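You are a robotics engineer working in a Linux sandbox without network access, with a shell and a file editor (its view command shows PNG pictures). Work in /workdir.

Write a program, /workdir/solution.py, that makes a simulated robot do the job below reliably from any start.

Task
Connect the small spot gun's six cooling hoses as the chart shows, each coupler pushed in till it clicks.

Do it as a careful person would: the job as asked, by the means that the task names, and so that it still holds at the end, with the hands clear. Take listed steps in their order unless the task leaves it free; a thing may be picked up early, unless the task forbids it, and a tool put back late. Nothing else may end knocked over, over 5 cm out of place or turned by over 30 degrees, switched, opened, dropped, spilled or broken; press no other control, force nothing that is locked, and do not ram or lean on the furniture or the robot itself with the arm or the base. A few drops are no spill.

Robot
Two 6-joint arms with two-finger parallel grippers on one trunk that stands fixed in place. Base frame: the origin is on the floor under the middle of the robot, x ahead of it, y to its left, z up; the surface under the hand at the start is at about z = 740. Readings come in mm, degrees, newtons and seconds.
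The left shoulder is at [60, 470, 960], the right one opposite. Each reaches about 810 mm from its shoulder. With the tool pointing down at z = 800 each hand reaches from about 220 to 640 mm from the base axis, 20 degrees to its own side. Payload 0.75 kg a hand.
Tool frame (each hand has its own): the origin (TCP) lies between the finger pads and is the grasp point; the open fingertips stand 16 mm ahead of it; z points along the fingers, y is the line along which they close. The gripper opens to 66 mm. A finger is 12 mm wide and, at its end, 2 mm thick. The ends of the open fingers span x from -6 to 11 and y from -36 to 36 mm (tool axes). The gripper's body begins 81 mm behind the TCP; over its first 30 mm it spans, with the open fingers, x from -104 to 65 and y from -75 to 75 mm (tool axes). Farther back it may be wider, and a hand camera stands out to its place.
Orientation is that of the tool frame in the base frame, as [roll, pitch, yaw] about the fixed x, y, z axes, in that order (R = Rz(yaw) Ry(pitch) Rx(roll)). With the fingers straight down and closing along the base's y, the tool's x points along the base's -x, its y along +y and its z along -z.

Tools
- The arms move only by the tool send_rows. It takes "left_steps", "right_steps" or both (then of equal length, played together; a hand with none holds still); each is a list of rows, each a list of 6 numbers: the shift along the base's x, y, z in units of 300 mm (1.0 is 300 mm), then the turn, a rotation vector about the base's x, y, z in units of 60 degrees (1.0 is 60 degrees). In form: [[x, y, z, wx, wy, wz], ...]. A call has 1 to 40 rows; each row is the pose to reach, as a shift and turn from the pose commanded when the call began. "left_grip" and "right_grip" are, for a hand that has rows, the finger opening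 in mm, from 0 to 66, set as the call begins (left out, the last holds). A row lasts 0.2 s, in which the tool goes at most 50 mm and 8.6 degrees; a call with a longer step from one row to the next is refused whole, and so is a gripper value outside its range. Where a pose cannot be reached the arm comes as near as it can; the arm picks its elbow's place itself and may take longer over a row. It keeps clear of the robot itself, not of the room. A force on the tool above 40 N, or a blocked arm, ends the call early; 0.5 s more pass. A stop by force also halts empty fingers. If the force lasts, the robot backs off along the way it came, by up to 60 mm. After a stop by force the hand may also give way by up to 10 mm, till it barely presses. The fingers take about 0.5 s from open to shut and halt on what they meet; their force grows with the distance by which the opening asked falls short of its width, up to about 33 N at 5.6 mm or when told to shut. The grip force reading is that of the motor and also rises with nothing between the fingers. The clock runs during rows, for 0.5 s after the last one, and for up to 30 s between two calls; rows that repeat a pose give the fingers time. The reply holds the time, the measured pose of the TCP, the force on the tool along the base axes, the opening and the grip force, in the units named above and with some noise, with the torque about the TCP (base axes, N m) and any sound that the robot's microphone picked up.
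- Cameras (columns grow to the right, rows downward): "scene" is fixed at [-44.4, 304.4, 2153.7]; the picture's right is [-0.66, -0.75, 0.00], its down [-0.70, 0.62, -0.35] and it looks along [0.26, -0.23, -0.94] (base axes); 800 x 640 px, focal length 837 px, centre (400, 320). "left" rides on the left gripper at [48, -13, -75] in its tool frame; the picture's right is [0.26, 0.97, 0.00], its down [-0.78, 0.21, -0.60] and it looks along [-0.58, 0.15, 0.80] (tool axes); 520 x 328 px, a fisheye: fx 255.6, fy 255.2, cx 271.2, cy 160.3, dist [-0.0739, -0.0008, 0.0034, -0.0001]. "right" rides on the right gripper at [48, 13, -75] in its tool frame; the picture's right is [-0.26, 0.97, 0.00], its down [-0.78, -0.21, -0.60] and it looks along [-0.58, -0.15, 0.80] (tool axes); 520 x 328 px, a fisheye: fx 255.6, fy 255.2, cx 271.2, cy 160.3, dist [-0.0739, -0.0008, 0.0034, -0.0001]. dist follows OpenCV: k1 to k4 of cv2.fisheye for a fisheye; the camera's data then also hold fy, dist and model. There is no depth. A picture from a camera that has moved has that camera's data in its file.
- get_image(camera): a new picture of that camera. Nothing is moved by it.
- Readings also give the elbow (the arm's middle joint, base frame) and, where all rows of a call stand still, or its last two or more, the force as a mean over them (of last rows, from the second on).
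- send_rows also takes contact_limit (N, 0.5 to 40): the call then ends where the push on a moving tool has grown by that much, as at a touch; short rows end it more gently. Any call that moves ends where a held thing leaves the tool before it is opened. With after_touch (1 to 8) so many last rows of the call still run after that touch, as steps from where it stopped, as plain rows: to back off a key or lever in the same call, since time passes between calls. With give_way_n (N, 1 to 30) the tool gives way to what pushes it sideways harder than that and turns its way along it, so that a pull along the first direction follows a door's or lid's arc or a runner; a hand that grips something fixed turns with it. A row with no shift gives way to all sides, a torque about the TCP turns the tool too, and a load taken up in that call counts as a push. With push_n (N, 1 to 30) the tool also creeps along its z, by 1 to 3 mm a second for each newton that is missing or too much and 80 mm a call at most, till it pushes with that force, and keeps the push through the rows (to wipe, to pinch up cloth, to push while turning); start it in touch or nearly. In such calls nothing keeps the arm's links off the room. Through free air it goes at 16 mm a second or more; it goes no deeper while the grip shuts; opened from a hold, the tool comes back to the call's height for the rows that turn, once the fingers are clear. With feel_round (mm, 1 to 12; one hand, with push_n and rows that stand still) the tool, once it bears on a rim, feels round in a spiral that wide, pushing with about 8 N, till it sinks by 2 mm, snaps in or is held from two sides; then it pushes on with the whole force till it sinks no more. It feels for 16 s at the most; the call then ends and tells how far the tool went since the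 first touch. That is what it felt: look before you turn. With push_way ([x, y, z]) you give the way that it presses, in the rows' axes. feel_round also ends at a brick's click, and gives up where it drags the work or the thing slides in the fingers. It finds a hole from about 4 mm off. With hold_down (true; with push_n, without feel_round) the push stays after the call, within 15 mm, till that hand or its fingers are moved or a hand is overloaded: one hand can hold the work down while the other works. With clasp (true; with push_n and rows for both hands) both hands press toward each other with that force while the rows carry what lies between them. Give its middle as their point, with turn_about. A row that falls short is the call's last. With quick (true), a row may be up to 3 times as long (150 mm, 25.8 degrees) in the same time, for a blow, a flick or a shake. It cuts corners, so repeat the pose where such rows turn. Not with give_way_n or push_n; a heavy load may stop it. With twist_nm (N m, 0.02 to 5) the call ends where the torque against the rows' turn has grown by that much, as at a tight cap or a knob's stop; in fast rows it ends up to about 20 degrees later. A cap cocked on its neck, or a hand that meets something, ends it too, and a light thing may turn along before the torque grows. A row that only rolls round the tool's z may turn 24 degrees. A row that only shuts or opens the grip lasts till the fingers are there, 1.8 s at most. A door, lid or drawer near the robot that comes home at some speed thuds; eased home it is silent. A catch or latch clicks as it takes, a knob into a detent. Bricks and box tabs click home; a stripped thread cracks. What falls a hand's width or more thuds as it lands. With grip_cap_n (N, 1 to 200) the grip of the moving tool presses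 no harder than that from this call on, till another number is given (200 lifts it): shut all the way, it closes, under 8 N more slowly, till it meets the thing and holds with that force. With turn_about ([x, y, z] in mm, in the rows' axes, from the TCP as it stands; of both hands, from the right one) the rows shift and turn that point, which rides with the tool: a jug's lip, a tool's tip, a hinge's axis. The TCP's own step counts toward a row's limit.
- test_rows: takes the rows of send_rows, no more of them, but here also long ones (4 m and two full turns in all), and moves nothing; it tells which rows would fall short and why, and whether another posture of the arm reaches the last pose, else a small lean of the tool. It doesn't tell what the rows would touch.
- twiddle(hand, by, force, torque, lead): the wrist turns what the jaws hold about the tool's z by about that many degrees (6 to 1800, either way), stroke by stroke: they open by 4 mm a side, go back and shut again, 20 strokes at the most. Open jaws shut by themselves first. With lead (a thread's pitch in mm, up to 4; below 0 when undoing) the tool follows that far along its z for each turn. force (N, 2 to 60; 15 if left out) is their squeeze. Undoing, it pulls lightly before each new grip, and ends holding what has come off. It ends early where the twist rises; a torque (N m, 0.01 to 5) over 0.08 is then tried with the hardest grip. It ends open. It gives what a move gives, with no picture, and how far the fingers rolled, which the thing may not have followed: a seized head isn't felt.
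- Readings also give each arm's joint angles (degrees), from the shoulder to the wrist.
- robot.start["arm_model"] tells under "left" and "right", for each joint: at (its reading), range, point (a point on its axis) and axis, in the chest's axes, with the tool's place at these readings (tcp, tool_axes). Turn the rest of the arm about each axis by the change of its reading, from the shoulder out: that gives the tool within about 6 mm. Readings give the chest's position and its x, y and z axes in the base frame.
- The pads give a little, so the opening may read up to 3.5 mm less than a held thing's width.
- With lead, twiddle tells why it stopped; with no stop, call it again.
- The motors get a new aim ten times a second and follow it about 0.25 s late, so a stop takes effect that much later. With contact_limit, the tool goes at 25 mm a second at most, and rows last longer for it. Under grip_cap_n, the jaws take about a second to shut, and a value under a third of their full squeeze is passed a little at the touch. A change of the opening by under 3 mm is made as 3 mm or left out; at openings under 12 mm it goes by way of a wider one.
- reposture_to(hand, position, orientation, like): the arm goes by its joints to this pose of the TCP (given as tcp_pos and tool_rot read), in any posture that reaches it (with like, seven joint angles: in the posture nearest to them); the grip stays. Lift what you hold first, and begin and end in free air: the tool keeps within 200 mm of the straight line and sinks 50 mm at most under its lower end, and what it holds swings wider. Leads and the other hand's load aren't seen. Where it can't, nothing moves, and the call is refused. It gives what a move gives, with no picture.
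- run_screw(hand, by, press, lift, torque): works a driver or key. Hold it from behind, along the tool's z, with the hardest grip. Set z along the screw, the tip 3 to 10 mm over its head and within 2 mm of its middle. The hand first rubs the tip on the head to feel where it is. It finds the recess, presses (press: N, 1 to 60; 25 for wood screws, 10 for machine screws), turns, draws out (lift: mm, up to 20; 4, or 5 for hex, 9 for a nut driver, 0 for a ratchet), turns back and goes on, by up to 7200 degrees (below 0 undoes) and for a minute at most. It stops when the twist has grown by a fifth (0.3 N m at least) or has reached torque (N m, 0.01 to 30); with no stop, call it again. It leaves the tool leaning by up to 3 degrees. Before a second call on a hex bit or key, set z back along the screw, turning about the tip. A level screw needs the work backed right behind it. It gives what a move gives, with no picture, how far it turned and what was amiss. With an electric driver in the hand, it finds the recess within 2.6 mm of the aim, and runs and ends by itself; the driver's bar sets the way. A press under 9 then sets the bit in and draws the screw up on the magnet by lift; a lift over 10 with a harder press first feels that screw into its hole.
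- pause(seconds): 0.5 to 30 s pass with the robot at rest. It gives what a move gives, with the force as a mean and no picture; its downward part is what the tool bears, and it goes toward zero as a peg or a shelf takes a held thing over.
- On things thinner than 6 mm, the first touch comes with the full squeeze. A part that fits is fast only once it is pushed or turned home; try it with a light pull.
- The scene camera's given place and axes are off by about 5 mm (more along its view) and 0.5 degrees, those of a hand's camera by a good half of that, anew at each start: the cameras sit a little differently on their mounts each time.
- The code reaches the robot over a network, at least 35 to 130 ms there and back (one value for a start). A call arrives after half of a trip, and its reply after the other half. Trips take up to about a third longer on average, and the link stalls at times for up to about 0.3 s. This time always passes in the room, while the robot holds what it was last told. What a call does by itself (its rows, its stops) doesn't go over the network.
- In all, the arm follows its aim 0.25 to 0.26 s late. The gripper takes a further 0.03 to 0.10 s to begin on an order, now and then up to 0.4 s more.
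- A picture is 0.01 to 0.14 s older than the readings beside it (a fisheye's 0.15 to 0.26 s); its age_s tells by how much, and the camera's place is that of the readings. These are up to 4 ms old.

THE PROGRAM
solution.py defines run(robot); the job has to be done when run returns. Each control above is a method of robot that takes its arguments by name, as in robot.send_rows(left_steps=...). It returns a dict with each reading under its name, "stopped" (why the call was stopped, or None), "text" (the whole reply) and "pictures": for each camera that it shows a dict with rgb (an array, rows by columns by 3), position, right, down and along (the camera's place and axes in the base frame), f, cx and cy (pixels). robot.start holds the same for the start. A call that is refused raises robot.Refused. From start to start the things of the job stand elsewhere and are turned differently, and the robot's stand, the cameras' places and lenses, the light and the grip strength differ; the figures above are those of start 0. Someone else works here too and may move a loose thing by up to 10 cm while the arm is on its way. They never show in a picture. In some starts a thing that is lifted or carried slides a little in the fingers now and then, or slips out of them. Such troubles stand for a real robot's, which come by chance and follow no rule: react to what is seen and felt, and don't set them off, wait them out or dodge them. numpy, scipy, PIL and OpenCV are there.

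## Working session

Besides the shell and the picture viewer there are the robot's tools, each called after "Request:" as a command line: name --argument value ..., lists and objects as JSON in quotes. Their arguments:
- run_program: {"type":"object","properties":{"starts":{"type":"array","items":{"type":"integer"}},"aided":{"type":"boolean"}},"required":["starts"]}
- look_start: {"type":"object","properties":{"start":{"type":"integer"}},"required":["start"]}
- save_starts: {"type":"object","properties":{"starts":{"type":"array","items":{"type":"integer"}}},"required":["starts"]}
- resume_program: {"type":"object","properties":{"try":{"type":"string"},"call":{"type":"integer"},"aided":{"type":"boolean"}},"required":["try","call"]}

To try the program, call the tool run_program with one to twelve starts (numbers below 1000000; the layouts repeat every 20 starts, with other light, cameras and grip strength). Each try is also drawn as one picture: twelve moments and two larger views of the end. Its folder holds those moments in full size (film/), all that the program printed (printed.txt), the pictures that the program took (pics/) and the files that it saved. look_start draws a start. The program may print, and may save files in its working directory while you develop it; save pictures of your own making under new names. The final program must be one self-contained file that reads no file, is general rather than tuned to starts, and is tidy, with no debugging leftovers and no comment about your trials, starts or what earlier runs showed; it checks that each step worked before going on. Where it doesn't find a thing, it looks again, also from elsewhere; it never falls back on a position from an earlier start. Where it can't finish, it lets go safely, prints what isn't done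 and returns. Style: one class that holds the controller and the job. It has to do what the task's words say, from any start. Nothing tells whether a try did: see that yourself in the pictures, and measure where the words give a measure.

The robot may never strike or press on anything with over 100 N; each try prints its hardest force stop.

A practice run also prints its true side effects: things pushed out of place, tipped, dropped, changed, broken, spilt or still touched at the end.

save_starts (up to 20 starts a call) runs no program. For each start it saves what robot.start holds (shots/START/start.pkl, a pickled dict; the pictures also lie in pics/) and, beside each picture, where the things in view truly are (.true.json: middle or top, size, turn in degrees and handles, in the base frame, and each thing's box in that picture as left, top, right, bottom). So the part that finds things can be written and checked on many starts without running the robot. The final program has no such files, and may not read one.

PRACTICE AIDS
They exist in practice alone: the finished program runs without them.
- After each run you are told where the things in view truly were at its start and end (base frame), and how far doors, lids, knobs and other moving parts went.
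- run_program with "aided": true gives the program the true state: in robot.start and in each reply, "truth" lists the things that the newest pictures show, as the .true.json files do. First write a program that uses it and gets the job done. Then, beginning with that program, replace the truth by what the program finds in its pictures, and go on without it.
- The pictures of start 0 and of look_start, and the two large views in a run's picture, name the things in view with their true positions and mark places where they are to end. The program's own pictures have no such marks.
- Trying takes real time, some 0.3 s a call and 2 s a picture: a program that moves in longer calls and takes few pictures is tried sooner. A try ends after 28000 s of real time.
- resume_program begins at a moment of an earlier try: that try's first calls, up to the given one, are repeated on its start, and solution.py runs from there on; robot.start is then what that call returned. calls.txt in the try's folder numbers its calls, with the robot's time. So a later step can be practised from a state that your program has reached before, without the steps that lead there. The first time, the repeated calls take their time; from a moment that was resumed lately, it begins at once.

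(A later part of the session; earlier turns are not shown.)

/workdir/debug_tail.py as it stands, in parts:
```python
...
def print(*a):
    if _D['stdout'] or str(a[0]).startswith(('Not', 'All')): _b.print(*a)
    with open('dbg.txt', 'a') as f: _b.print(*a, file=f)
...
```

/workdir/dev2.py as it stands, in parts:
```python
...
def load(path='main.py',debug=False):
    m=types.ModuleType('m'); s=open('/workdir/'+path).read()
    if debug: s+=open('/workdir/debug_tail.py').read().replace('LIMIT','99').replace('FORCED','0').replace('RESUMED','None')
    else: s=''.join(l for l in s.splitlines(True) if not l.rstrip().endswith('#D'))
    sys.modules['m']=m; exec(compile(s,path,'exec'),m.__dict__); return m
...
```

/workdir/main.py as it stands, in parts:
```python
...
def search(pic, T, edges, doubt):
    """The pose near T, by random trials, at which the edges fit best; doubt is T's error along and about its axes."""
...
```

View /workdir/runs/036_start136/pics/004_scene.png

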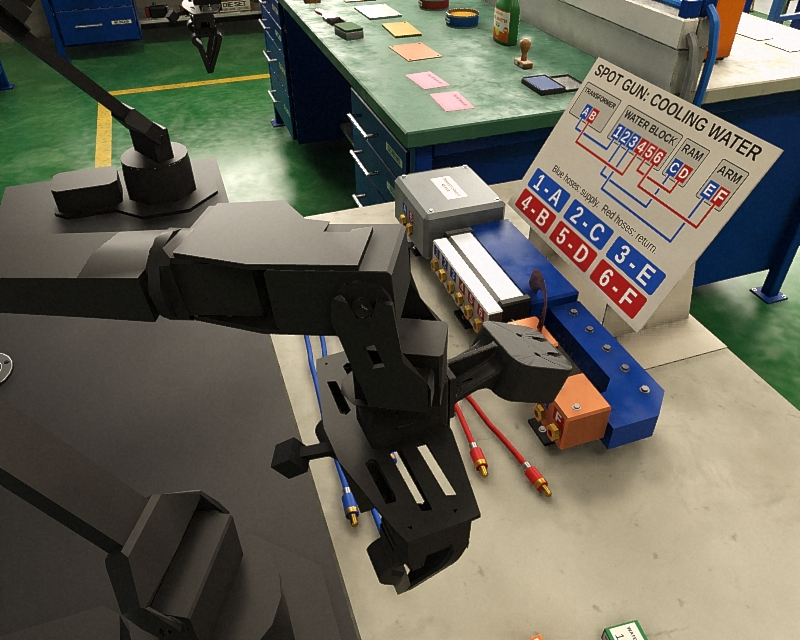

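View /workdir/runs/036_start135/pics/004_scene.png

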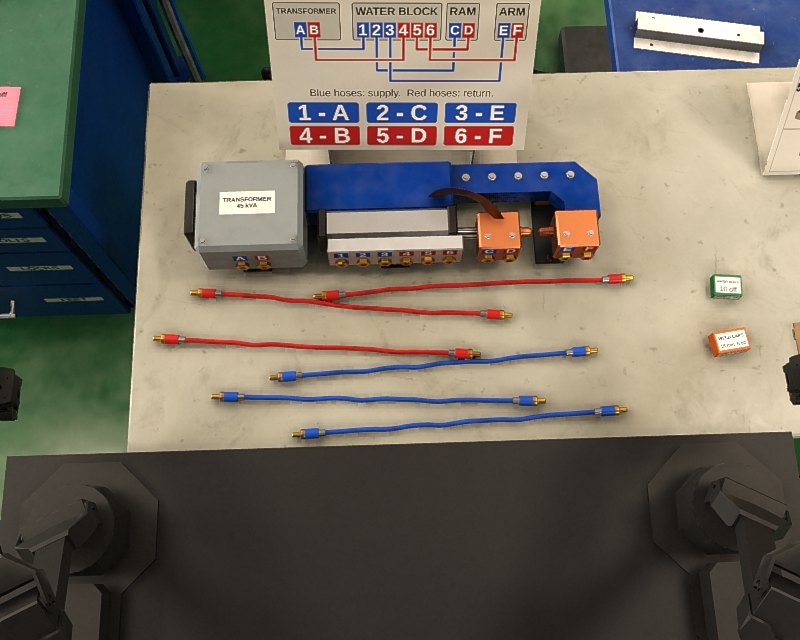

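```bash
cd /workdir && head -30 runs/036_start136/calls.txt; python3 - <<'E'
import pickle
L=pickle.load(open('runs/036_start136/log.pkl','rb'))
print(type(L),len(L))
for l in L[:6]: print(l)
E
head -20 runs/036_start136/printed.txt; cat debug_tail.py
```

```text
1 4.2 s send_rows
2 8.6 s send_rows
3 8.7 s get_image
4 12.8 s send_rows
5 13.9 s send_rows
6 14.0 s get_image
7 15.2 s send_rows
8 16.3 s send_rows
9 16.4 s get_image
10 18.2 s send_rows
11 19.3 s send_rows
12 19.5 s get_image
13 20.9 s send_rows
14 22.0 s send_rows
15 22.1 s get_image
16 27.4 s send_rows
17 31.5 s send_rows
18 32.5 s send_rows
19 32.7 s get_image
20 33.9 s send_rows
21 34.9 s send_rows
22 35.1 s get_image
23 36.9 s send_rows
24 37.9 s send_rows
25 38.1 s get_image
26 39.5 s send_rows
27 40.5 s send_rows
28 40.7 s get_image
29 46.3 s send_rows
30 46.5 s get_image
<class 'dict'> 1
cycle limit


# ---- development only
LOOKS = ()
import time as _time, pickle as _pickle, os as _os, builtins as _b
np.set_printoptions(precision=1, suppress=True, linewidth=220)
_D = dict(n=0, log=[], t0=_time.time(), cycle=0, ims=[], limit=LIMIT, stdout=False)
def print(*a):
    if _D['stdout'] or str(a[0]).startswith(('Not', 'All')): _b.print(*a)
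    with open('dbg.txt', 'a') as f: _b.print(*a, file=f)
def DEBUG_FIT(pic, T, edges, support):
    if 'dbg' not in pic:
        pic['dbg'] = cv2.resize(pic['rgb'][..., ::-1], None, fx=2, fy=2, interpolation=cv2.INTER_CUBIC)
        _D['n'] += 1; pic['dbgn'] = _D['n']
    for p, g in zip(pixels(pic, apply(T, edges.points)), support):
        if abs(p).max() < 3000: cv2.circle(pic['dbg'], tuple((p * 2 + .5).round().astype(int).tolist()), 1, (0, 255, 0) if g > .3 else (255, 0, 255), -1)
    cv2.imwrite('f%02d_%03d.jpg' % (_D['cycle'], pic['dbgn']), pic['dbg'])
def DEBUG_SEND(s, hand):
    r = s.reading
    _D['log'].append((_D['cycle'], hand, s.command[hand], s.side[hand], {k: v for k, v in r.items() if k not in ('pictures', 'truth')}))
    odd = [l for l in r['text'].split('\n') if not l.startswith(('left_', 'right_', 'left j', 'right j', 'chest', 't:', 'stops so', 'heard: snap', 'Waits')) and l.strip()]
    if odd: print('   !!', r['t'], hand, [l[-75:] if 'reach' in l else l[:85] for l in odd])
def DEBUG_READINGS(found, colour, readings):
    print(' ', colour, [round(c) for c, _ in readings[:4]], [[e.socket or (tuple(e.pose[:2, 3].round().astype(int).tolist()), round(float(e.score), 2)) for e in h.ends] + [round(h.doubt)] for h in found if h.colour == colour])
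def DEBUG_TRACE(ends, options):
    if _D.get('trace'):
        print('   ends', [(k, e.socket or (*e.pose[:2, 3].round().astype(int).tolist(), round(bearing(e.pose[:3, 0])), round(float(e.score), 2))) for k, e in enumerate(ends)])
        print('   opts', [(round(c), *j) for c, j, _ in options[:12]])
def _desc(plan):
    if not plan: return 'none'
    g = plan.grasp
    return '%.0f %s %s (%.0f,%.0f) yaw %.0f %s tilt %.0f lean %.0f %s-> %s %s' % (plan.cost, g.hand, g.colour, *g.thing[:2, 3], bearing(g.thing[:3, 0]), 'hose' if g.on_hose else 'end', np.degrees(np.arccos(min(-g.held[2, 2], 1))), np.degrees(np.arcsin(g.thing[2, 1])), 'flip ' * int(g.held[1, 1] < 0), plan.socket or (g.seat or '') + '~', plan.goal if plan.socket else '(%.0f,%.0f) yaw %.0f' % (*plan.goal[:2, 3], bearing(plan.goal[:3, 0])))
def DEBUG_OPTION(s, delay, plans, plan):
    if not plan: return print('    option %.0f' % delay, plans.__name__, 'none')
    hose = plans.gi_frame.f_locals['hose']
    print('    option %.0f' % delay, plans.__name__[:5], hose.shape[-1, :2].round(), _desc(plan))
    if plan: _D[id(plan.grasp)] = hose, plan.grasp
def _foresee(s, plan):
    hose = _D[id(plan.grasp)][0]; g = plan.grasp; k = norm(hose.shape - g.thing[:3, 3], axis=1).argmin(); yaw = bearing(g.thing[:3, 0])
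    if plan.socket:
        spin = -winding(hose.shape, hose.ends[0].socket, plan.socket); P = socket_pose(s.gun, plan.socket)
        w = [(g.thing, 0), (g.way_out[-1], 0), (P @ pose(-53 * EX), spin), (P @ pose(-15 * EX), spin)]
    else: w = [(g.thing, 0), (g.way_out[-1], 0), (plan.goal, wrap(bearing(plan.goal[:3, 0]) - yaw))]
    return dragged(hose, [k], np.array([[[*T[:2, 3], a]] for T, a in w]), not plan.socket)[0]
def _top(s, plan):
    S = .8; x1 = s.gun[0, 3] + 70; y1 = s.gun[1, 3] + 420; p = s.scene; c = p['position']
    xs = x1 - np.arange(int(420 * S)) / S; ys = y1 - np.arange(int(1000 * S)) / S
    o = sample(p['rgb'], pixels(p, lattice(xs, ys, [LYING_Z]))).reshape(len(xs), len(ys), 3)[..., ::-1].copy()
    def uv(P):
        P = np.atleast_2d(P); P = c + (P - c) * ((LYING_Z - c[2]) / (P[:, 2] - c[2]))[:, None]
        return np.column_stack([(y1 - P[:, 1]) * S, (x1 - P[:, 0]) * S])
    for k, h in enumerate(s.hoses):
        col = [(0, 255, 255), (0, 255, 0), (255, 255, 255)][k % 3]
        cv2.polylines(o, [(uv(h.shape) * 16).astype(np.int32)], False, col, 1, cv2.LINE_AA, 4)
        for e in h.ends: cv2.circle(o, tuple(uv(e.pose[:3, 3])[0].astype(int).tolist()), 10 if e.score else 15, col if e.score else (0, 0, 0), 1, cv2.LINE_AA)
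    lab = '%d' % (_D['cycle'] + 1)
    if plan:
        a = uv(plan.grasp.thing[:3, 3])[0].astype(int).tolist()
        b = uv((socket_pose(s.gun, plan.socket) if plan.socket else plan.goal)[:3, 3])[0].astype(int).tolist()
        cv2.arrowedLine(o, a, b, (255, 0, 255), 1, cv2.LINE_AA, tipLength=.05); lab += ' %s %s' % (plan.grasp.hand, plan.socket)
        for q in uv(_foresee(s, plan)): cv2.circle(o, tuple(q.astype(int).tolist()), 2, (255, 0, 255), -1)
    cv2.putText(o, lab, (3, 330), 0, .6, (0, 255, 255), 2)
    cv2.imwrite('top%02d.jpg' % (_D['cycle'] + 1), o)
    state = {k: v for k, v in s.__dict__.items() if k not in ('robot', 'reading', 'scene', 'hoses', 'picture', '_n') and not callable(v)}
    _pickle.dump(dict(log=_D['log']), open('log.pkl', 'wb'))
    _pickle.dump(dict(state=state, t=s.reading['t'], hoses=[(h.colour, h.shape, [tuple(e) for e in h.ends], h.doubt) for h in s.hoses], pic={k: v for k, v in p.items() if isinstance(k, str) and k not in ('maps', 'rgb', 'dbg')}, png=cv2.imencode('.png', p['rgb'])[1]), open('state%02d.pkl' % (_D['cycle'] + 1), 'wb'))
def _lookouts(s):
    for hand in HANDS:
        s.skew[hand] = s.gun_skew[hand]; p = s.overview(hand)
        _pickle.dump(dict(pic=p, gun=s.gun, gun_offset=s.gun_offset, plugged=list(s.plugged), hoses=[(h.colour, h.shape, [tuple(e) for e in h.ends], h.doubt) for h in s.hoses]), open('look%02d_%s.pkl' % (_D['cycle'] + 1, hand), 'wb'))
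def DEBUG_PLAN(s, plan):
    if _D['cycle'] in LOOKS: _lookouts(s)
    _top(s, plan); _D['cycle'] += 1
    print('== %d t=%.0f real=%.0f' % (_D['cycle'], s.reading['t'], _time.time() - _D['t0']), _desc(plan))
    if _D['cycle'] > _D['limit']: raise _Done
class _Done(Exception): pass
_D['force'] = FORCED; _D['now'] = None
_missing, _choices = HoseFitter.missing, HoseFitter.choices
def _forced_missing(s):
    m = _missing(s)
    if not m and _D['force']:
        print('  COMPLETE'); _D['force'] -= 1; _D['now'] = str(np.random.default_rng().choice(s.plugged)); return ['xx']
    return m
def _forced_choices(s, hose):
    for way in (hose, reverse(hose)):
        if _D['now'] and way.ends[0].socket == _D['now']:
            _D['now'] = None
            yield -500, s.unplug_plans(way, crowd_of([h for h in s.hoses if h is not hose]))
    if not (hose.ends[0].socket and hose.ends[1].socket) or _missing(s): yield from _choices(s, hose)
HoseFitter.missing, HoseFitter.choices = _forced_missing, _forced_choices
_go = HoseFitter.go
def _filmed_go(s, hand, *poses, **kw):
    if len(poses) < 6: return _go(s, hand, *poses, **kw)
    for k, T in enumerate(poses):
        ok = _go(s, hand, T, **kw); print('   way', s.tool(hand)[:3, 3], s.reading[hand + '_ft_force'], s.reading[hand + '_width'], ok)
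        if k > 2: cv2.imwrite('way%02d_%d.jpg' % (_D['cycle'], k), s.picture('scene')['rgb'][150:520, 150:620, ::-1])
        if not ok: break
    return ok
_RESUME = RESUMED
if _RESUME: HoseFitter.go = _filmed_go
def run(robot):
    if _RESUME:
        import base64, zlib
        S = _pickle.loads(zlib.decompress(base64.b64decode(_RESUME))); s = HoseFitter.__new__(HoseFitter); s.__dict__.update(S['state']); s.robot, s.reading = robot, robot.start
        s.hoses = [Hose(h[0], h[1], [End(*e) for e in h[2]], h[3]) for h in S['hoses']]; s.park = lambda hand: s.__dict__.pop('park') and 0 if hand == 'right' and s.__dict__.get('_n') else s.__dict__.update(_n=hand == 'right' or s.__dict__.get('_n'))
        s.locate_gun = lambda: True; s.calibrate = lambda hand: True; s.shifts = 0; s.failures = []
    else: s = HoseFitter(robot)
    try: s.run(); _top(s, None)
    except _Done: _b.print('cycle limit')Traceback (most recent call last):
  File "<stdin>", line 4, in <module>
KeyError: slice(None, 6, None)
```

```bash
cd /workdir && python3 - <<'E'
import pickle,numpy as np
np.set_printoptions(precision=1,suppress=True,linewidth=200)
L=pickle.load(open('runs/036_start136/log.pkl','rb'))['log']
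for l in L[:4]:
    print(l[0],l[1]); print(l[2]); print(l[4]['text'])
for l in L[4:26]:
    r=l[4]; print(l[0],l[1],r['t'],r['left_tcp_pos'],r['right_tcp_pos'],r['right_tool_rot'],r['right_joint angles'])
E
cat runs/036_start136/pics/000_scene.json; cat runs/036_start136/pics/004_scene.json
```

```text
0 left
[[  -1.    -0.    -0.   201.8]
 [  -0.     1.    -0.   541.6]
 [   0.    -0.    -1.  1049.2]
 [   0.     0.     0.     1. ]]
t: 4.2
left_tcp_pos: [199.2, 540.9, 1055.3]
left_tool_rot: [-178.4, -0.3, -179.8]
left_ft_force: [-3.5, -4.3, -7.7]
left_mean force: [-4.84, -2.72, -7.66]
left_torque: [0.24, -0.29, 0.03]
left_width: 66.0
left_finger_force: 0.0
left_joint angles: [-28.6, -38.4, 0.0, 124.0, 1.2, 95.4, -28.3]
left_elbow: [-63.1, 403.2, 1231.9]
right_tcp_pos: [334.8, -116.4, 1019.8]
right_tool_rot: [-179.5, -0.4, -179.9]
right_ft_force: [-0.5, -2.3, -1.6]
right_mean force: [-0.97, -1.42, -1.21]
right_torque: [0.22, -0.07, -0.02]
right_width: 66.0
right_finger_force: 0.0
right_joint angles: [52.1, 18.2, 0.0, 73.2, 0.1, 89.3, 52.0]
right_elbow: [151.9, -351.0, 1226.0]
left joints allow a turn about the tool's z of: [140.0, -200.0]
chest position: [0.2, 0.1, 960.2]
chest axes: [[1.0, 0.0, 0.0], [0.0, 1.0, 0.0], [0.0, 0.0, 1.0]]
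0 right
[[  -1.     0.    -0.   201.8]
 [   0.     1.     0.  -541.4]
 [   0.     0.    -1.  1049.2]
 [   0.     0.     0.     1. ]]
t: 8.6
left_tcp_pos: [199.5, 541.1, 1056.1]
left_tool_rot: [-178.4, -0.2, -179.8]
left_ft_force: [-3.3, -2.4, -5.9]
left_mean force: [-3.25, -3.11, -4.93]
left_torque: [0.16, -0.21, 0.05]
left_width: 66.0
left_finger_force: 0.0
left_joint angles: [-28.6, -38.3, 0.0, 123.9, 1.3, 95.4, -28.4]
left_elbow: [-61.9, 403.0, 1232.0]
right_tcp_pos: [200.0, -542.1, 1054.5]
right_tool_rot: [178.5, -0.1, 180.0]
right_ft_force: [-6.1, 3.6, -7.9]
right_mean force: [-5.24, 3.3, -7.24]
right_torque: [-0.2, -0.29, -0.02]
right_width: 66.0
right_finger_force: 0.1
right_joint angles: [-28.8, -38.3, 0.0, 124.1, 1.2, 95.0, -28.8]
right_elbow: [-61.9, -402.9, 1232.1]
right joints allow a turn about the tool's z of: [200.0, -140.0]
chest position: [0.2, 0.1, 960.2]
chest axes: [[1.0, 0.0, 0.0], [0.0, 1.0, 0.0], [0.0, 0.0, 1.0]]
0 left
[[ -1.    0.   -0.  305. ]
 [  0.    1.    0.  222. ]
 [  0.    0.   -1.  939.6]
 [  0.    0.    0.    1. ]]
t: 12.8
left_tcp_pos: [302.9, 226.2, 941.1]
left_tool_rot: [179.8, -0.3, 179.9]
left_ft_force: [-7.0, 7.7, -0.7]
left_mean force: [-7.11, 7.89, -0.94]
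left_torque: [0.07, 0.16, 0.02]
left_width: 66.0
left_finger_force: 0.0
left_joint angles: [45.1, 1.9, 0.0, 111.1, 0.1, 67.4, 44.9]
left_elbow: [109.0, 421.0, 1258.1]
right_tcp_pos: [200.4, -542.2, 1054.9]
right_tool_rot: [178.5, -0.2, -179.9]
right_ft_force: [-4.7, 1.6, -4.7]
right_mean force: [-5.01, 1.88, -5.29]
right_torque: [-0.13, -0.3, 0.0]
right_width: 66.0
right_finger_force: 0.1
right_joint angles: [-28.8, -38.1, 0.0, 123.9, 1.2, 95.1, -28.8]
right_elbow: [-61.0, -403.0, 1233.1]
left joints allow a turn about the tool's z of: [220.0, -130.0]
chest position: [0.2, 0.1, 960.2]
chest axes: [[1.0, 0.0, 0.0], [0.0, 1.0, 0.0], [0.0, 0.0, 1.0]]
0 left
[[ -1.    0.   -0.  305. ]
 [  0.    1.    0.  222. ]
 [  0.    0.   -1.  939.6]
 [  0.    0.    0.    1. ]]
t: 13.9
left_tcp_pos: [303.2, 226.0, 941.3]
left_tool_rot: [179.8, -0.2, 179.9]
left_ft_force: [-6.1, 8.2, -1.5]
left_mean force: [-7.11, 8.16, -1.65]
left_torque: [0.06, 0.12, 0.01]
left_width: 66.0
left_finger_force: 0.0
left_joint angles: [45.1, 1.9, 0.0, 111.0, 0.1, 67.4, 44.9]
left_elbow: [109.0, 421.0, 1258.1]
right_tcp_pos: [200.4, -542.2, 1055.0]
right_tool_rot: [178.5, -0.1, -179.9]
right_ft_force: [-5.0, 2.1, -4.6]
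right_mean force: [-4.87, 1.56, -4.7]
right_torque: [-0.1, -0.26, 0.01]
right_width: 66.0
right_finger_force: 0.2
right_joint angles: [-28.8, -38.1, 0.0, 123.9, 1.2, 95.1, -28.8]
right_elbow: [-61.0, -403.0, 1233.1]
left joints allow a turn about the tool's z of: [220.0, -130.0]
chest position: [0.2, 0.1, 960.2]
chest axes: [[1.0, 0.0, 0.0], [0.0, 1.0, 0.0], [0.0, 0.0, 1.0]]
0 left 15.2 [333.6, 224.3, 900.3] [200.5, -542.2, 1055.2] [178.5, -0.1, -179.9] [-28.8, -38.1, 0.0, 123.8, 1.2, 95.1, -28.8]
0 left 16.3 [334.7, 223.7, 900.5] [200.6, -542.2, 1055.3] [178.5, -0.1, -179.9] [-28.8, -38.1, 0.0, 123.8, 1.2, 95.1, -28.8]
0 left 18.2 [389.9, 223.5, 926.5] [200.7, -542.4, 1055.7] [178.5, -0.1, -179.9] [-28.8, -38.1, 0.0, 123.8, 1.2, 95.2, -28.8]
0 left 19.3 [389.8, 223.5, 926.5] [200.7, -542.4, 1055.8] [178.5, -0.1, -179.9] [-28.7, -38.1, 0.0, 123.8, 1.2, 95.2, -28.8]
0 left 20.9 [389.4, 224.9, 849.7] [200.8, -542.4, 1055.9] [178.5, -0.1, -179.9] [-28.7, -38.0, 0.0, 123.7, 1.2, 95.2, -28.8]
0 left 22.0 [389.2, 225.1, 849.4] [200.8, -542.4, 1055.9] [178.5, -0.1, -179.9] [-28.7, -38.0, 0.0, 123.7, 1.2, 95.2, -28.8]
0 left 27.4 [198.2, 540.3, 1055.1] [200.9, -542.4, 1056.1] [178.5, -0.1, -179.9] [-28.7, -38.0, 0.0, 123.7, 1.2, 95.2, -28.8]
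0 right 31.5 [198.5, 541.0, 1056.0] [302.5, -152.0, 942.1] [-179.9, -0.1, 179.9] [52.7, 11.4, 0.0, 98.1, 0.0, 70.6, 52.8]
0 right 32.5 [198.6, 541.0, 1056.1] [302.6, -151.8, 942.2] [-179.9, 0.0, 179.9] [52.7, 11.4, 0.0, 98.1, 0.0, 70.6, 52.8]
0 right 33.9 [198.6, 541.1, 1056.3] [334.0, -150.5, 901.1] [179.8, 0.2, -180.0] [49.4, 17.8, 0.0, 97.2, 0.0, 64.8, 49.3]
0 right 34.9 [198.7, 541.2, 1056.4] [334.1, -150.5, 901.1] [179.8, 0.2, -180.0] [49.4, 17.8, 0.0, 97.2, 0.0, 64.8, 49.3]
0 right 36.9 [198.6, 541.0, 1056.5] [390.7, -152.9, 921.8] [-179.5, 19.6, -179.3] [50.3, 15.9, 0.0, 98.2, -18.6, 54.8, 59.0]
0 right 37.9 [198.6, 541.1, 1056.5] [390.6, -152.9, 921.8] [-179.5, 19.6, -179.3] [50.3, 15.9, 0.0, 98.2, -18.6, 54.8, 59.0]
0 right 39.5 [198.7, 541.1, 1056.6] [389.4, -155.0, 851.9] [179.9, 20.2, 179.8] [50.4, 21.8, 0.0, 104.4, -22.9, 43.1, 65.9]
0 right 40.5 [198.7, 541.2, 1056.7] [389.2, -155.1, 851.6] [-180.0, 20.2, 179.8] [50.4, 21.8, 0.0, 104.4, -22.9, 43.0, 65.9]
0 right 46.3 [198.7, 541.3, 1056.9] [199.3, -540.0, 1054.3] [-179.2, -2.4, 173.7] [-24.7, -37.7, 0.0, 123.9, -1.5, 95.9, -18.6]
1 right 54.8 [198.8, 541.4, 1056.9] [394.6, -264.9, 801.5] [165.0, 19.9, 73.7] [43.0, 29.5, 0.0, 104.6, -27.3, 58.4, 163.6]
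1 right 56.4 [198.8, 541.4, 1056.9] [392.3, -292.1, 776.7] [164.5, 22.0, 71.8] [40.9, 31.6, 0.0, 108.0, -30.3, 55.3, 166.7]
1 right 57.9 [198.8, 541.4, 1056.9] [397.4, -296.3, 765.7] [164.2, 22.9, 71.2] [40.2, 33.9, 0.0, 107.1, -31.4, 54.9, 167.6]
1 right 58.9 [198.8, 541.4, 1056.9] [397.9, -297.3, 760.9] [163.8, 22.5, 71.1] [40.1, 34.4, 0.0, 107.5, -32.1, 53.7, 168.6]
1 right 60.0 [198.8, 541.4, 1056.9] [397.9, -297.2, 761.0] [163.8, 22.6, 71.1] [40.1, 34.4, 0.0, 107.4, -32.0, 53.8, 168.5]
1 right 61.0 [198.8, 541.4, 1056.9] [398.2, -297.2, 760.9] [163.9, 22.6, 71.2] [40.1, 34.5, 0.0, 107.3, -32.0, 53.9, 168.3]
{"position": [121.4, -780.5, 1429.1], "right": [0.9433, -0.332, 0.0], "down": [-0.2059, -0.585, -0.7845], "along": [0.2605, 0.74, -0.6202], "f": 645.8, "cx": 400.0, "cy": 320.0, "age_s": 0.086}{"position": [121.4, -780.5, 1429.1], "right": [0.9433, -0.332, 0.0], "down": [-0.2059, -0.585, -0.7845], "along": [0.2605, 0.74, -0.6202], "f": 645.8, "cx": 400.0, "cy": 320.0, "age_s": 0.078}
```

View /workdir/runs/036_start136/pics/000_scene.png

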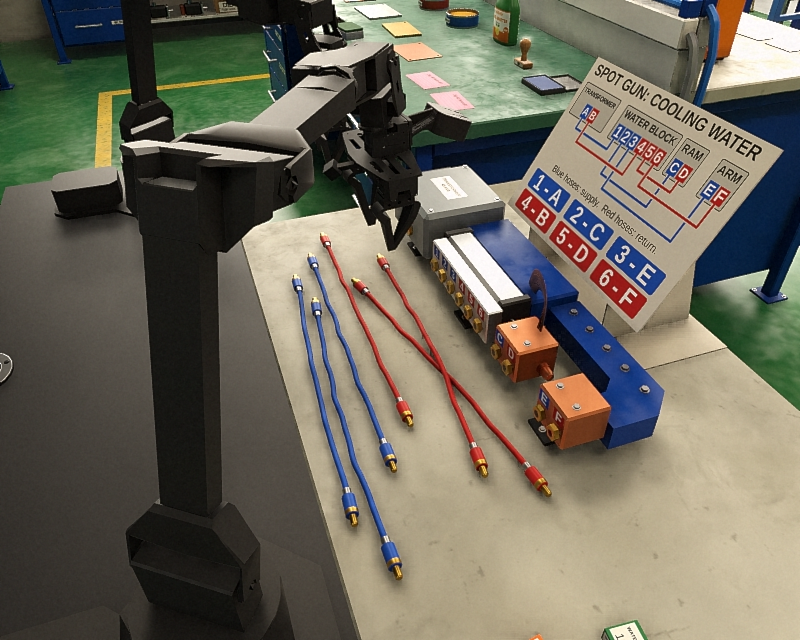

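```bash
cd /workdir && python3 - <<'E'
import glob,json,re
D={}
for f in glob.glob('runs/*/pics/000_scene.json')+glob.glob('shots/*/pics/000_scene.json'):
    m=re.search(r'start(\d+)|shots/(\d+)',f); s=int(m.group(1) or m.group(2)); d=json.load(open(f)); D[s]=d
for s in sorted(D,key=lambda s:(s%20,s)):
    d=D[s]; print(s%20,s,[round(x) for x in d['position']],[round(x,2) for x in d['along']],round(d['f']))
E
```

```text
0 0 [-44, 304, 2154] [0.26, -0.23, -0.94] 837
0 20 [15, -45, 2204] [0.25, 0.03, -0.97] 879
0 40 [78, 455, 2140] [0.19, -0.33, -0.92] 879
0 60 [243, -229, 1861] [0.09, 0.2, -0.98] 690
0 120 [197, 226, 1861] [0.13, -0.21, -0.97] 601
1 1 [96, 228, 1856] [0.18, -0.23, -0.96] 597
1 21 [150, -10, 1890] [0.19, 0.01, -0.98] 655
1 41 [-109, 182, 2171] [0.32, -0.15, -0.94] 873
1 81 [156, 178, 1880] [0.13, -0.19, -0.97] 578
1 101 [-156, 142, 2156] [0.36, -0.12, -0.92] 879
1 121 [202, 128, 1894] [0.08, -0.15, -0.99] 564
2 2 [-59, 332, 2157] [0.26, -0.27, -0.93] 833
2 22 [94, 164, 1869] [0.19, -0.2, -0.96] 570
2 42 [45, 364, 2178] [0.2, -0.28, -0.94] 812
2 62 [252, 345, 1845] [0.1, -0.34, -0.94] 694
2 82 [91, 292, 2207] [0.17, -0.23, -0.96] 787
2 102 [102, 262, 2216] [0.16, -0.21, -0.97] 778
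2 122 [102, 127, 1877] [0.19, -0.16, -0.97] 581
3 3 [118, -130, 1862] [0.23, 0.16, -0.96] 673
3 23 [-30, 116, 1819] [0.35, -0.16, -0.92] 650
3 63 [220, 124, 1886] [0.1, -0.15, -0.98] 486
3 123 [-31, 114, 2192] [0.29, -0.1, -0.95] 879
4 4 [82, 5, 2238] [0.18, -0.02, -0.98] 865
4 24 [-7, -117, 2214] [0.26, 0.12, -0.96] 879
4 44 [26, 123, 2219] [0.2, -0.07, -0.98] 769
4 64 [-79, 202, 2178] [0.26, -0.15, -0.95] 760
4 84 [-100, 78, 2186] [0.31, -0.06, -0.95] 839
4 104 [144, -47, 1893] [0.2, 0.07, -0.98] 641
5 5 [286, -321, 1849] [0.08, 0.31, -0.95] 714
5 25 [291, 1, 1918] [0.1, 0.07, -0.99] 533
5 45 [82, 113, 1874] [0.26, -0.06, -0.96] 583
5 65 [65, 94, 1869] [0.27, -0.06, -0.96] 582
5 85 [272, -155, 1897] [0.08, 0.19, -0.98] 680
5 105 [255, -220, 1879] [0.1, 0.24, -0.97] 684
6 6 [241, -68, 1892] [0.06, 0.08, -0.99] 580
6 26 [38, 165, 1840] [0.22, -0.16, -0.96] 529
6 46 [193, 0, 1890] [0.14, 0.05, -0.99] 627
6 66 [4, 146, 1831] [0.25, -0.15, -0.96] 540
6 86 [-55, 225, 2173] [0.24, -0.16, -0.96] 756
6 106 [11, -34, 2208] [0.25, 0.06, -0.97] 879
7 7 [255, -128, 1882] [0.06, 0.12, -0.99] 608
7 27 [-146, 177, 2131] [0.31, -0.17, -0.93] 800
7 47 [97, 114, 1850] [0.16, -0.17, -0.97] 481
7 67 [182, 146, 1863] [0.06, -0.19, -0.98] 495
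7 87 [237, 130, 1874] [0.02, -0.14, -0.99] 561
7 107 [252, 166, 1869] [0.06, -0.13, -0.99] 545
7 127 [37, 85, 1836] [0.22, -0.17, -0.96] 492
8 8 [44, 180, 2183] [0.24, -0.09, -0.97] 813
8 28 [122, 178, 2202] [0.17, -0.08, -0.98] 788
8 48 [306, 171, 1876] [0.1, -0.03, -0.99] 564
8 68 [217, 153, 1865] [0.17, -0.11, -0.98] 462
8 88 [238, 106, 1871] [0.16, -0.04, -0.99] 549
8 108 [16, 159, 1803] [0.34, -0.11, -0.93] 598
9 9 [188, -42, 1874] [0.16, -0.0, -0.99] 627
9 29 [213, -113, 1874] [0.13, 0.14, -0.98] 637
9 49 [83, 64, 2208] [0.17, -0.05, -0.98] 778
9 89 [203, -138, 1870] [0.13, 0.16, -0.98] 639
9 109 [22, 244, 2167] [0.22, -0.15, -0.96] 758
10 10 [129, 55, 1853] [0.22, -0.01, -0.98] 642
10 30 [36, 198, 1819] [0.26, -0.16, -0.95] 588
10 50 [-30, 164, 1797] [0.35, -0.13, -0.93] 632
10 70 [235, -39, 1863] [0.14, 0.15, -0.98] 678
10 90 [258, 280, 1852] [0.1, -0.16, -0.98] 579
10 110 [-133, 127, 2136] [0.37, -0.05, -0.93] 879
10 130 [17, 68, 1820] [0.33, -0.03, -0.94] 662
11 11 [260, -247, 1855] [0.14, 0.22, -0.97] 660
11 31 [5, -342, 2141] [0.31, 0.24, -0.92] 879
11 51 [254, -168, 1868] [0.12, 0.12, -0.98] 615
11 71 [308, -83, 1880] [0.09, 0.05, -1.0] 600
11 91 [263, 166, 1849] [0.12, -0.18, -0.98] 556
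11 111 [107, 157, 1815] [0.23, -0.2, -0.95] 564
12 12 [-14, 162, 2173] [0.23, -0.12, -0.97] 800
12 72 [111, 200, 1835] [0.15, -0.2, -0.97] 537
12 132 [82, 116, 1839] [0.19, -0.13, -0.97] 541
13 13 [-122, 98, 2142] [0.39, -0.04, -0.92] 879
13 73 [271, 181, 1882] [0.1, -0.16, -0.98] 622
13 133 [280, -284, 1824] [0.12, 0.3, -0.95] 722
14 14 [-30, -56, 1831] [0.37, 0.08, -0.93] 682
14 94 [-192, 54, 2146] [0.39, -0.05, -0.92] 879
14 114 [-107, 296, 2150] [0.29, -0.22, -0.93] 831
15 15 [5, 266, 2166] [0.23, -0.21, -0.95] 806
15 135 [-39, 18, 2182] [0.29, -0.01, -0.96] 879
16 16 [54, -182, 2175] [0.23, 0.11, -0.97] 848
16 136 [121, -780, 1429] [0.26, 0.74, -0.62] 646
17 17 [175, 48, 1863] [0.11, -0.07, -0.99] 527
17 57 [100, 152, 2196] [0.14, -0.12, -0.98] 723
17 137 [189, 228, 1834] [0.12, -0.19, -0.97] 544
18 18 [245, 140, 1889] [0.05, -0.15, -0.99] 607
18 138 [12, 294, 2180] [0.21, -0.23, -0.95] 814
19 19 [292, -252, 1818] [0.11, 0.26, -0.96] 672
19 99 [333, 321, 1794] [0.1, -0.32, -0.94] 624
19 119 [324, -56, 1854] [0.06, 0.1, -0.99] 497
```

Request:
save_starts --starts '[336,356,376,396,416,436,335,355,338,358,337,332,333,334,339,340,341,342,343,344]'

```text
shots/336: start.pkl, pics/000_scene.true.json, pics/000_right.true.json, pics/000_left.true.json
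shots/356: start.pkl, pics/000_scene.true.json, pics/000_right.true.json, pics/000_left.true.json
shots/376: start.pkl, pics/000_scene.true.json, pics/000_right.true.json, pics/000_left.true.json
shots/396: start.pkl, pics/000_scene.true.json, pics/000_right.true.json, pics/000_left.true.json
shots/416: start.pkl, pics/000_scene.true.json, pics/000_right.true.json, pics/000_left.true.json
shots/436: start.pkl, pics/000_scene.true.json, pics/000_right.true.json, pics/000_left.true.json
shots/335: start.pkl, pics/000_scene.true.json, pics/000_right.true.json, pics/000_left.true.json
shots/355: start.pkl, pics/000_scene.true.json, pics/000_right.true.json, pics/000_left.true.json
shots/338: start.pkl, pics/000_scene.true.json, pics/000_right.true.json, pics/000_left.true.json
shots/358: start.pkl, pics/000_scene.true.json, pics/000_right.true.json, pics/000_left.true.json
shots/337: start.pkl, pics/000_scene.true.json, pics/000_right.true.json, pics/000_left.true.json
shots/332: start.pkl, pics/000_scene.true.json, pics/000_right.true.json, pics/000_left.true.json
shots/333: start.pkl, pics/000_scene.true.json, pics/000_right.true.json, pics/000_left.true.json
shots/334: start.pkl, pics/000_scene.true.json, pics/000_right.true.json, pics/000_left.true.json
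shots/339: start.pkl, pics/000_scene.true.json, pics/000_right.true.json, pics/000_left.true.json
shots/340: start.pkl, pics/000_scene.true.json, pics/000_right.true.json, pics/000_left.true.json
shots/341: start.pkl, pics/000_scene.true.json, pics/000_right.true.json, pics/000_left.true.json
shots/342: start.pkl, pics/000_scene.true.json, pics/000_right.true.json, pics/000_left.true.json
shots/343: start.pkl, pics/000_scene.true.json, pics/000_right.true.json, pics/000_left.true.json
shots/344: start.pkl, pics/000_scene.true.json, pics/000_right.true.json, pics/000_left.true.json
```

```bash
cd /workdir && cat > t53.py <<'E'
# scene camera places of saved starts
import glob,json,re,sys
D={}
for f in glob.glob('shots/*/pics/000_scene.json'):
    s=int(re.search(r'shots/(\d+)',f).group(1)); D[s]=json.load(open(f))
print(len(D))
for s in sorted(D):
    d=D[s]
    if d['position'][2]<1780 or abs(d['position'][1])>470 or d['along'][2]>-.9 or (len(sys.argv)>1 and s>=int(sys.argv[1])): print(s%20,s,[round(x) for x in d['position']],[round(x,2) for x in d['along']],round(d['f']))
E
python3 t53.py 300
```

```text
40
12 332 [107, -16, 2206] [0.19, 0.01, -0.98] 879
13 333 [213, -242, 1829] [0.17, 0.24, -0.96] 621
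14 334 [240, -320, 1838] [0.09, 0.28, -0.95] 717
15 335 [204, 68, 1877] [0.1, -0.08, -0.99] 552
16 336 [-40, 184, 2139] [0.29, -0.15, -0.95] 844
17 337 [-36, 43, 2172] [0.28, -0.05, -0.96] 873
18 338 [119, 199, 1858] [0.16, -0.21, -0.96] 574
19 339 [300, -298, 1805] [0.11, 0.29, -0.95] 667
0 340 [243, 22, 1892] [0.08, -0.02, -1.0] 583
1 341 [110, 329, 2204] [0.15, -0.24, -0.96] 832
2 342 [76, 284, 2206] [0.17, -0.22, -0.96] 786
3 343 [-19, 152, 1819] [0.33, -0.19, -0.93] 624
4 344 [148, 8, 1895] [0.16, -0.04, -0.99] 560
15 355 [28, 132, 1826] [0.28, -0.15, -0.95] 590
16 356 [124, 33, 1838] [0.23, -0.03, -0.97] 622
18 358 [-81, 122, 2177] [0.3, -0.12, -0.95] 866
16 376 [162, -45, 1849] [0.18, 0.03, -0.98] 604
16 396 [-70, 56, 2145] [0.32, -0.06, -0.95] 879
16 416 [234, -293, 1822] [0.11, 0.24, -0.96] 666
16 436 [-6, -3, 2168] [0.27, -0.01, -0.96] 879
```

Request:
save_starts --starts '[500,501,502,503,504,505,506,507,508,509,510,511,512,513,514,515,516,517,518,519]'

```text
shots/500: start.pkl, pics/000_scene.true.json, pics/000_right.true.json, pics/000_left.true.json
shots/501: start.pkl, pics/000_scene.true.json, pics/000_right.true.json, pics/000_left.true.json
shots/502: start.pkl, pics/000_scene.true.json, pics/000_right.true.json, pics/000_left.true.json
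shots/503: start.pkl, pics/000_scene.true.json, pics/000_right.true.json, pics/000_left.true.json
shots/504: start.pkl, pics/000_scene.true.json, pics/000_right.true.json, pics/000_left.true.json
shots/505: start.pkl, pics/000_scene.true.json, pics/000_right.true.json, pics/000_left.true.json
shots/506: start.pkl, pics/000_scene.true.json, pics/000_right.true.json, pics/000_left.true.json
shots/507: start.pkl, pics/000_scene.true.json, pics/000_right.true.json, pics/000_left.true.json
shots/508: start.pkl, pics/000_scene.true.json, pics/000_right.true.json, pics/000_left.true.json
shots/509: start.pkl, pics/000_scene.true.json, pics/000_right.true.json, pics/000_left.true.json
shots/510: start.pkl, pics/000_scene.true.json, pics/000_right.true.json, pics/000_left.true.json
shots/511: start.pkl, pics/000_scene.true.json, pics/000_right.true.json, pics/000_left.true.json
shots/512: start.pkl, pics/000_scene.true.json, pics/000_right.true.json, pics/000_left.true.json
shots/513: start.pkl, pics/000_scene.true.json, pics/000_right.true.json, pics/000_left.true.json
shots/514: start.pkl, pics/000_scene.true.json, pics/000_right.true.json, pics/000_left.true.json
shots/515: start.pkl, pics/000_scene.true.json, pics/000_right.true.json, pics/000_left.true.json
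shots/516: start.pkl, pics/000_scene.true.json, pics/000_right.true.json, pics/000_left.true.json
shots/517: start.pkl, pics/000_scene.true.json, pics/000_right.true.json, pics/000_left.true.json
shots/518: start.pkl, pics/000_scene.true.json, pics/000_right.true.json, pics/000_left.true.json
shots/519: start.pkl, pics/000_scene.true.json, pics/000_right.true.json, pics/000_left.true.json
```

Request:
save_starts --starts '[520,521,522,523,524,525,526,527,528,529,530,531,532,533,534,535,536,537,538,539]'

```text
shots/520: start.pkl, pics/000_scene.true.json, pics/000_right.true.json, pics/000_left.true.json
shots/521: start.pkl, pics/000_scene.true.json, pics/000_right.true.json, pics/000_left.true.json
shots/522: start.pkl, pics/000_scene.true.json, pics/000_right.true.json, pics/000_left.true.json
shots/523: start.pkl, pics/000_scene.true.json, pics/000_right.true.json, pics/000_left.true.json
shots/524: start.pkl, pics/000_scene.true.json, pics/000_right.true.json, pics/000_left.true.json
shots/525: start.pkl, pics/000_scene.true.json, pics/000_right.true.json, pics/000_left.true.json
shots/526: start.pkl, pics/000_scene.true.json, pics/000_right.true.json, pics/000_left.true.json
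shots/527: start.pkl, pics/000_scene.true.json, pics/000_right.true.json, pics/000_left.true.json
shots/528: start.pkl, pics/000_scene.true.json, pics/000_right.true.json, pics/000_left.true.json
shots/529: start.pkl, pics/000_scene.true.json, pics/000_right.true.json, pics/000_left.true.json
shots/530: start.pkl, pics/000_scene.true.json, pics/000_right.true.json, pics/000_left.true.json
shots/531: start.pkl, pics/000_scene.true.json, pics/000_right.true.json, pics/000_left.true.json
shots/532: start.pkl, pics/000_scene.true.json, pics/000_right.true.json, pics/000_left.true.json
shots/533: start.pkl, pics/000_scene.true.json, pics/000_right.true.json, pics/000_left.true.json
shots/534: start.pkl, pics/000_scene.true.json, pics/000_right.true.json, pics/000_left.true.json
shots/535: start.pkl, pics/000_scene.true.json, pics/000_right.true.json, pics/000_left.true.json
shots/536: start.pkl, pics/000_scene.true.json, pics/000_right.true.json, pics/000_left.true.json
shots/537: start.pkl, pics/000_scene.true.json, pics/000_right.true.json, pics/000_left.true.json
shots/538: start.pkl, pics/000_scene.true.json, pics/000_right.true.json, pics/000_left.true.json
shots/539: start.pkl, pics/000_scene.true.json, pics/000_right.true.json, pics/000_left.true.json
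```

Request:
save_starts --starts '[540,541,542,543,544,545,546,547,548,549,550,551,552,553,554,555,556,557,558,559]'

```text
shots/540: start.pkl, pics/000_scene.true.json, pics/000_right.true.json, pics/000_left.true.json
shots/541: start.pkl, pics/000_scene.true.json, pics/000_right.true.json, pics/000_left.true.json
shots/542: start.pkl, pics/000_scene.true.json, pics/000_right.true.json, pics/000_left.true.json
shots/543: start.pkl, pics/000_scene.true.json, pics/000_right.true.json, pics/000_left.true.json
shots/544: start.pkl, pics/000_scene.true.json, pics/000_right.true.json, pics/000_left.true.json
shots/545: start.pkl, pics/000_scene.true.json, pics/000_right.true.json, pics/000_left.true.json
shots/546: start.pkl, pics/000_scene.true.json, pics/000_right.true.json, pics/000_left.true.json
shots/547: start.pkl, pics/000_scene.true.json, pics/000_right.true.json, pics/000_left.true.json
shots/548: start.pkl, pics/000_scene.true.json, pics/000_right.true.json, pics/000_left.true.json
shots/549: start.pkl, pics/000_scene.true.json, pics/000_right.true.json, pics/000_left.true.json
shots/550: start.pkl, pics/000_scene.true.json, pics/000_right.true.json, pics/000_left.true.json
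shots/551: start.pkl, pics/000_scene.true.json, pics/000_right.true.json, pics/000_left.true.json
shots/552: start.pkl, pics/000_scene.true.json, pics/000_right.true.json, pics/000_left.true.json
shots/553: start.pkl, pics/000_scene.true.json, pics/000_right.true.json, pics/000_left.true.json
shots/554: start.pkl, pics/000_scene.true.json, pics/000_right.true.json, pics/000_left.true.json
shots/555: start.pkl, pics/000_scene.true.json, pics/000_right.true.json, pics/000_left.true.json
shots/556: start.pkl, pics/000_scene.true.json, pics/000_right.true.json, pics/000_left.true.json
shots/557: start.pkl, pics/000_scene.true.json, pics/000_right.true.json, pics/000_left.true.json
shots/558: start.pkl, pics/000_scene.true.json, pics/000_right.true.json, pics/000_left.true.json
shots/559: start.pkl, pics/000_scene.true.json, pics/000_right.true.json, pics/000_left.true.json
```

Request:
save_starts --starts '[560,561,562,563,564,565,566,567,568,569,570,571,572,573,574,575,576,577,578,579]'

```text
shots/560: start.pkl, pics/000_scene.true.json, pics/000_right.true.json, pics/000_left.true.json
shots/561: start.pkl, pics/000_scene.true.json, pics/000_right.true.json, pics/000_left.true.json
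shots/562: start.pkl, pics/000_scene.true.json, pics/000_right.true.json, pics/000_left.true.json
shots/563: start.pkl, pics/000_scene.true.json, pics/000_right.true.json, pics/000_left.true.json
shots/564: start.pkl, pics/000_scene.true.json, pics/000_right.true.json, pics/000_left.true.json
shots/565: start.pkl, pics/000_scene.true.json, pics/000_right.true.json, pics/000_left.true.json
shots/566: start.pkl, pics/000_scene.true.json, pics/000_right.true.json, pics/000_left.true.json
shots/567: start.pkl, pics/000_scene.true.json, pics/000_right.true.json, pics/000_left.true.json
shots/568: start.pkl, pics/000_scene.true.json, pics/000_right.true.json, pics/000_left.true.json
shots/569: start.pkl, pics/000_scene.true.json, pics/000_right.true.json, pics/000_left.true.json
shots/570: start.pkl, pics/000_scene.true.json, pics/000_right.true.json, pics/000_left.true.json
shots/571: start.pkl, pics/000_scene.true.json, pics/000_right.true.json, pics/000_left.true.json
shots/572: start.pkl, pics/000_scene.true.json, pics/000_right.true.json, pics/000_left.true.json
shots/573: start.pkl, pics/000_scene.true.json, pics/000_right.true.json, pics/000_left.true.json
shots/574: start.pkl, pics/000_scene.true.json, pics/000_right.true.json, pics/000_left.true.json
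shots/575: start.pkl, pics/000_scene.true.json, pics/000_right.true.json, pics/000_left.true.json
shots/576: start.pkl, pics/000_scene.true.json, pics/000_right.true.json, pics/000_left.true.json
shots/577: start.pkl, pics/000_scene.true.json, pics/000_right.true.json, pics/000_left.true.json
shots/578: start.pkl, pics/000_scene.true.json, pics/000_right.true.json, pics/000_left.true.json
shots/579: start.pkl, pics/000_scene.true.json, pics/000_right.true.json, pics/000_left.true.json
```

Request:
save_starts --starts '[580,581,582,583,584,585,586,587,588,589,590,591,592,593,594,595,596,597,598,599]'

```text
shots/580: start.pkl, pics/000_scene.true.json, pics/000_right.true.json, pics/000_left.true.json
shots/581: start.pkl, pics/000_scene.true.json, pics/000_right.true.json, pics/000_left.true.json
shots/582: start.pkl, pics/000_scene.true.json, pics/000_right.true.json, pics/000_left.true.json
shots/583: start.pkl, pics/000_scene.true.json, pics/000_right.true.json, pics/000_left.true.json
shots/584: start.pkl, pics/000_scene.true.json, pics/000_right.true.json, pics/000_left.true.json
shots/585: start.pkl, pics/000_scene.true.json, pics/000_right.true.json, pics/000_left.true.json
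shots/586: start.pkl, pics/000_scene.true.json, pics/000_right.true.json, pics/000_left.true.json
shots/587: start.pkl, pics/000_scene.true.json, pics/000_right.true.json, pics/000_left.true.json
shots/588: start.pkl, pics/000_scene.true.json, pics/000_right.true.json, pics/000_left.true.json
shots/589: start.pkl, pics/000_scene.true.json, pics/000_right.true.json, pics/000_left.true.json
shots/590: start.pkl, pics/000_scene.true.json, pics/000_right.true.json, pics/000_left.true.json
shots/591: start.pkl, pics/000_scene.true.json, pics/000_right.true.json, pics/000_left.true.json
shots/592: start.pkl, pics/000_scene.true.json, pics/000_right.true.json, pics/000_left.true.json
shots/593: start.pkl, pics/000_scene.true.json, pics/000_right.true.json, pics/000_left.true.json
shots/594: start.pkl, pics/000_scene.true.json, pics/000_right.true.json, pics/000_left.true.json
shots/595: start.pkl, pics/000_scene.true.json, pics/000_right.true.json, pics/000_left.true.json
shots/596: start.pkl, pics/000_scene.true.json, pics/000_right.true.json, pics/000_left.true.json
shots/597: start.pkl, pics/000_scene.true.json, pics/000_right.true.json, pics/000_left.true.json
shots/598: start.pkl, pics/000_scene.true.json, pics/000_right.true.json, pics/000_left.true.json
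shots/599: start.pkl, pics/000_scene.true.json, pics/000_right.true.json, pics/000_left.true.json
```

```bash
cd /workdir && python3 t53.py
```

```text
140
1 561 [246, 699, 1629] [0.11, -0.64, -0.76] 698
18 578 [102, 470, 2147] [0.17, -0.34, -0.93] 879
```

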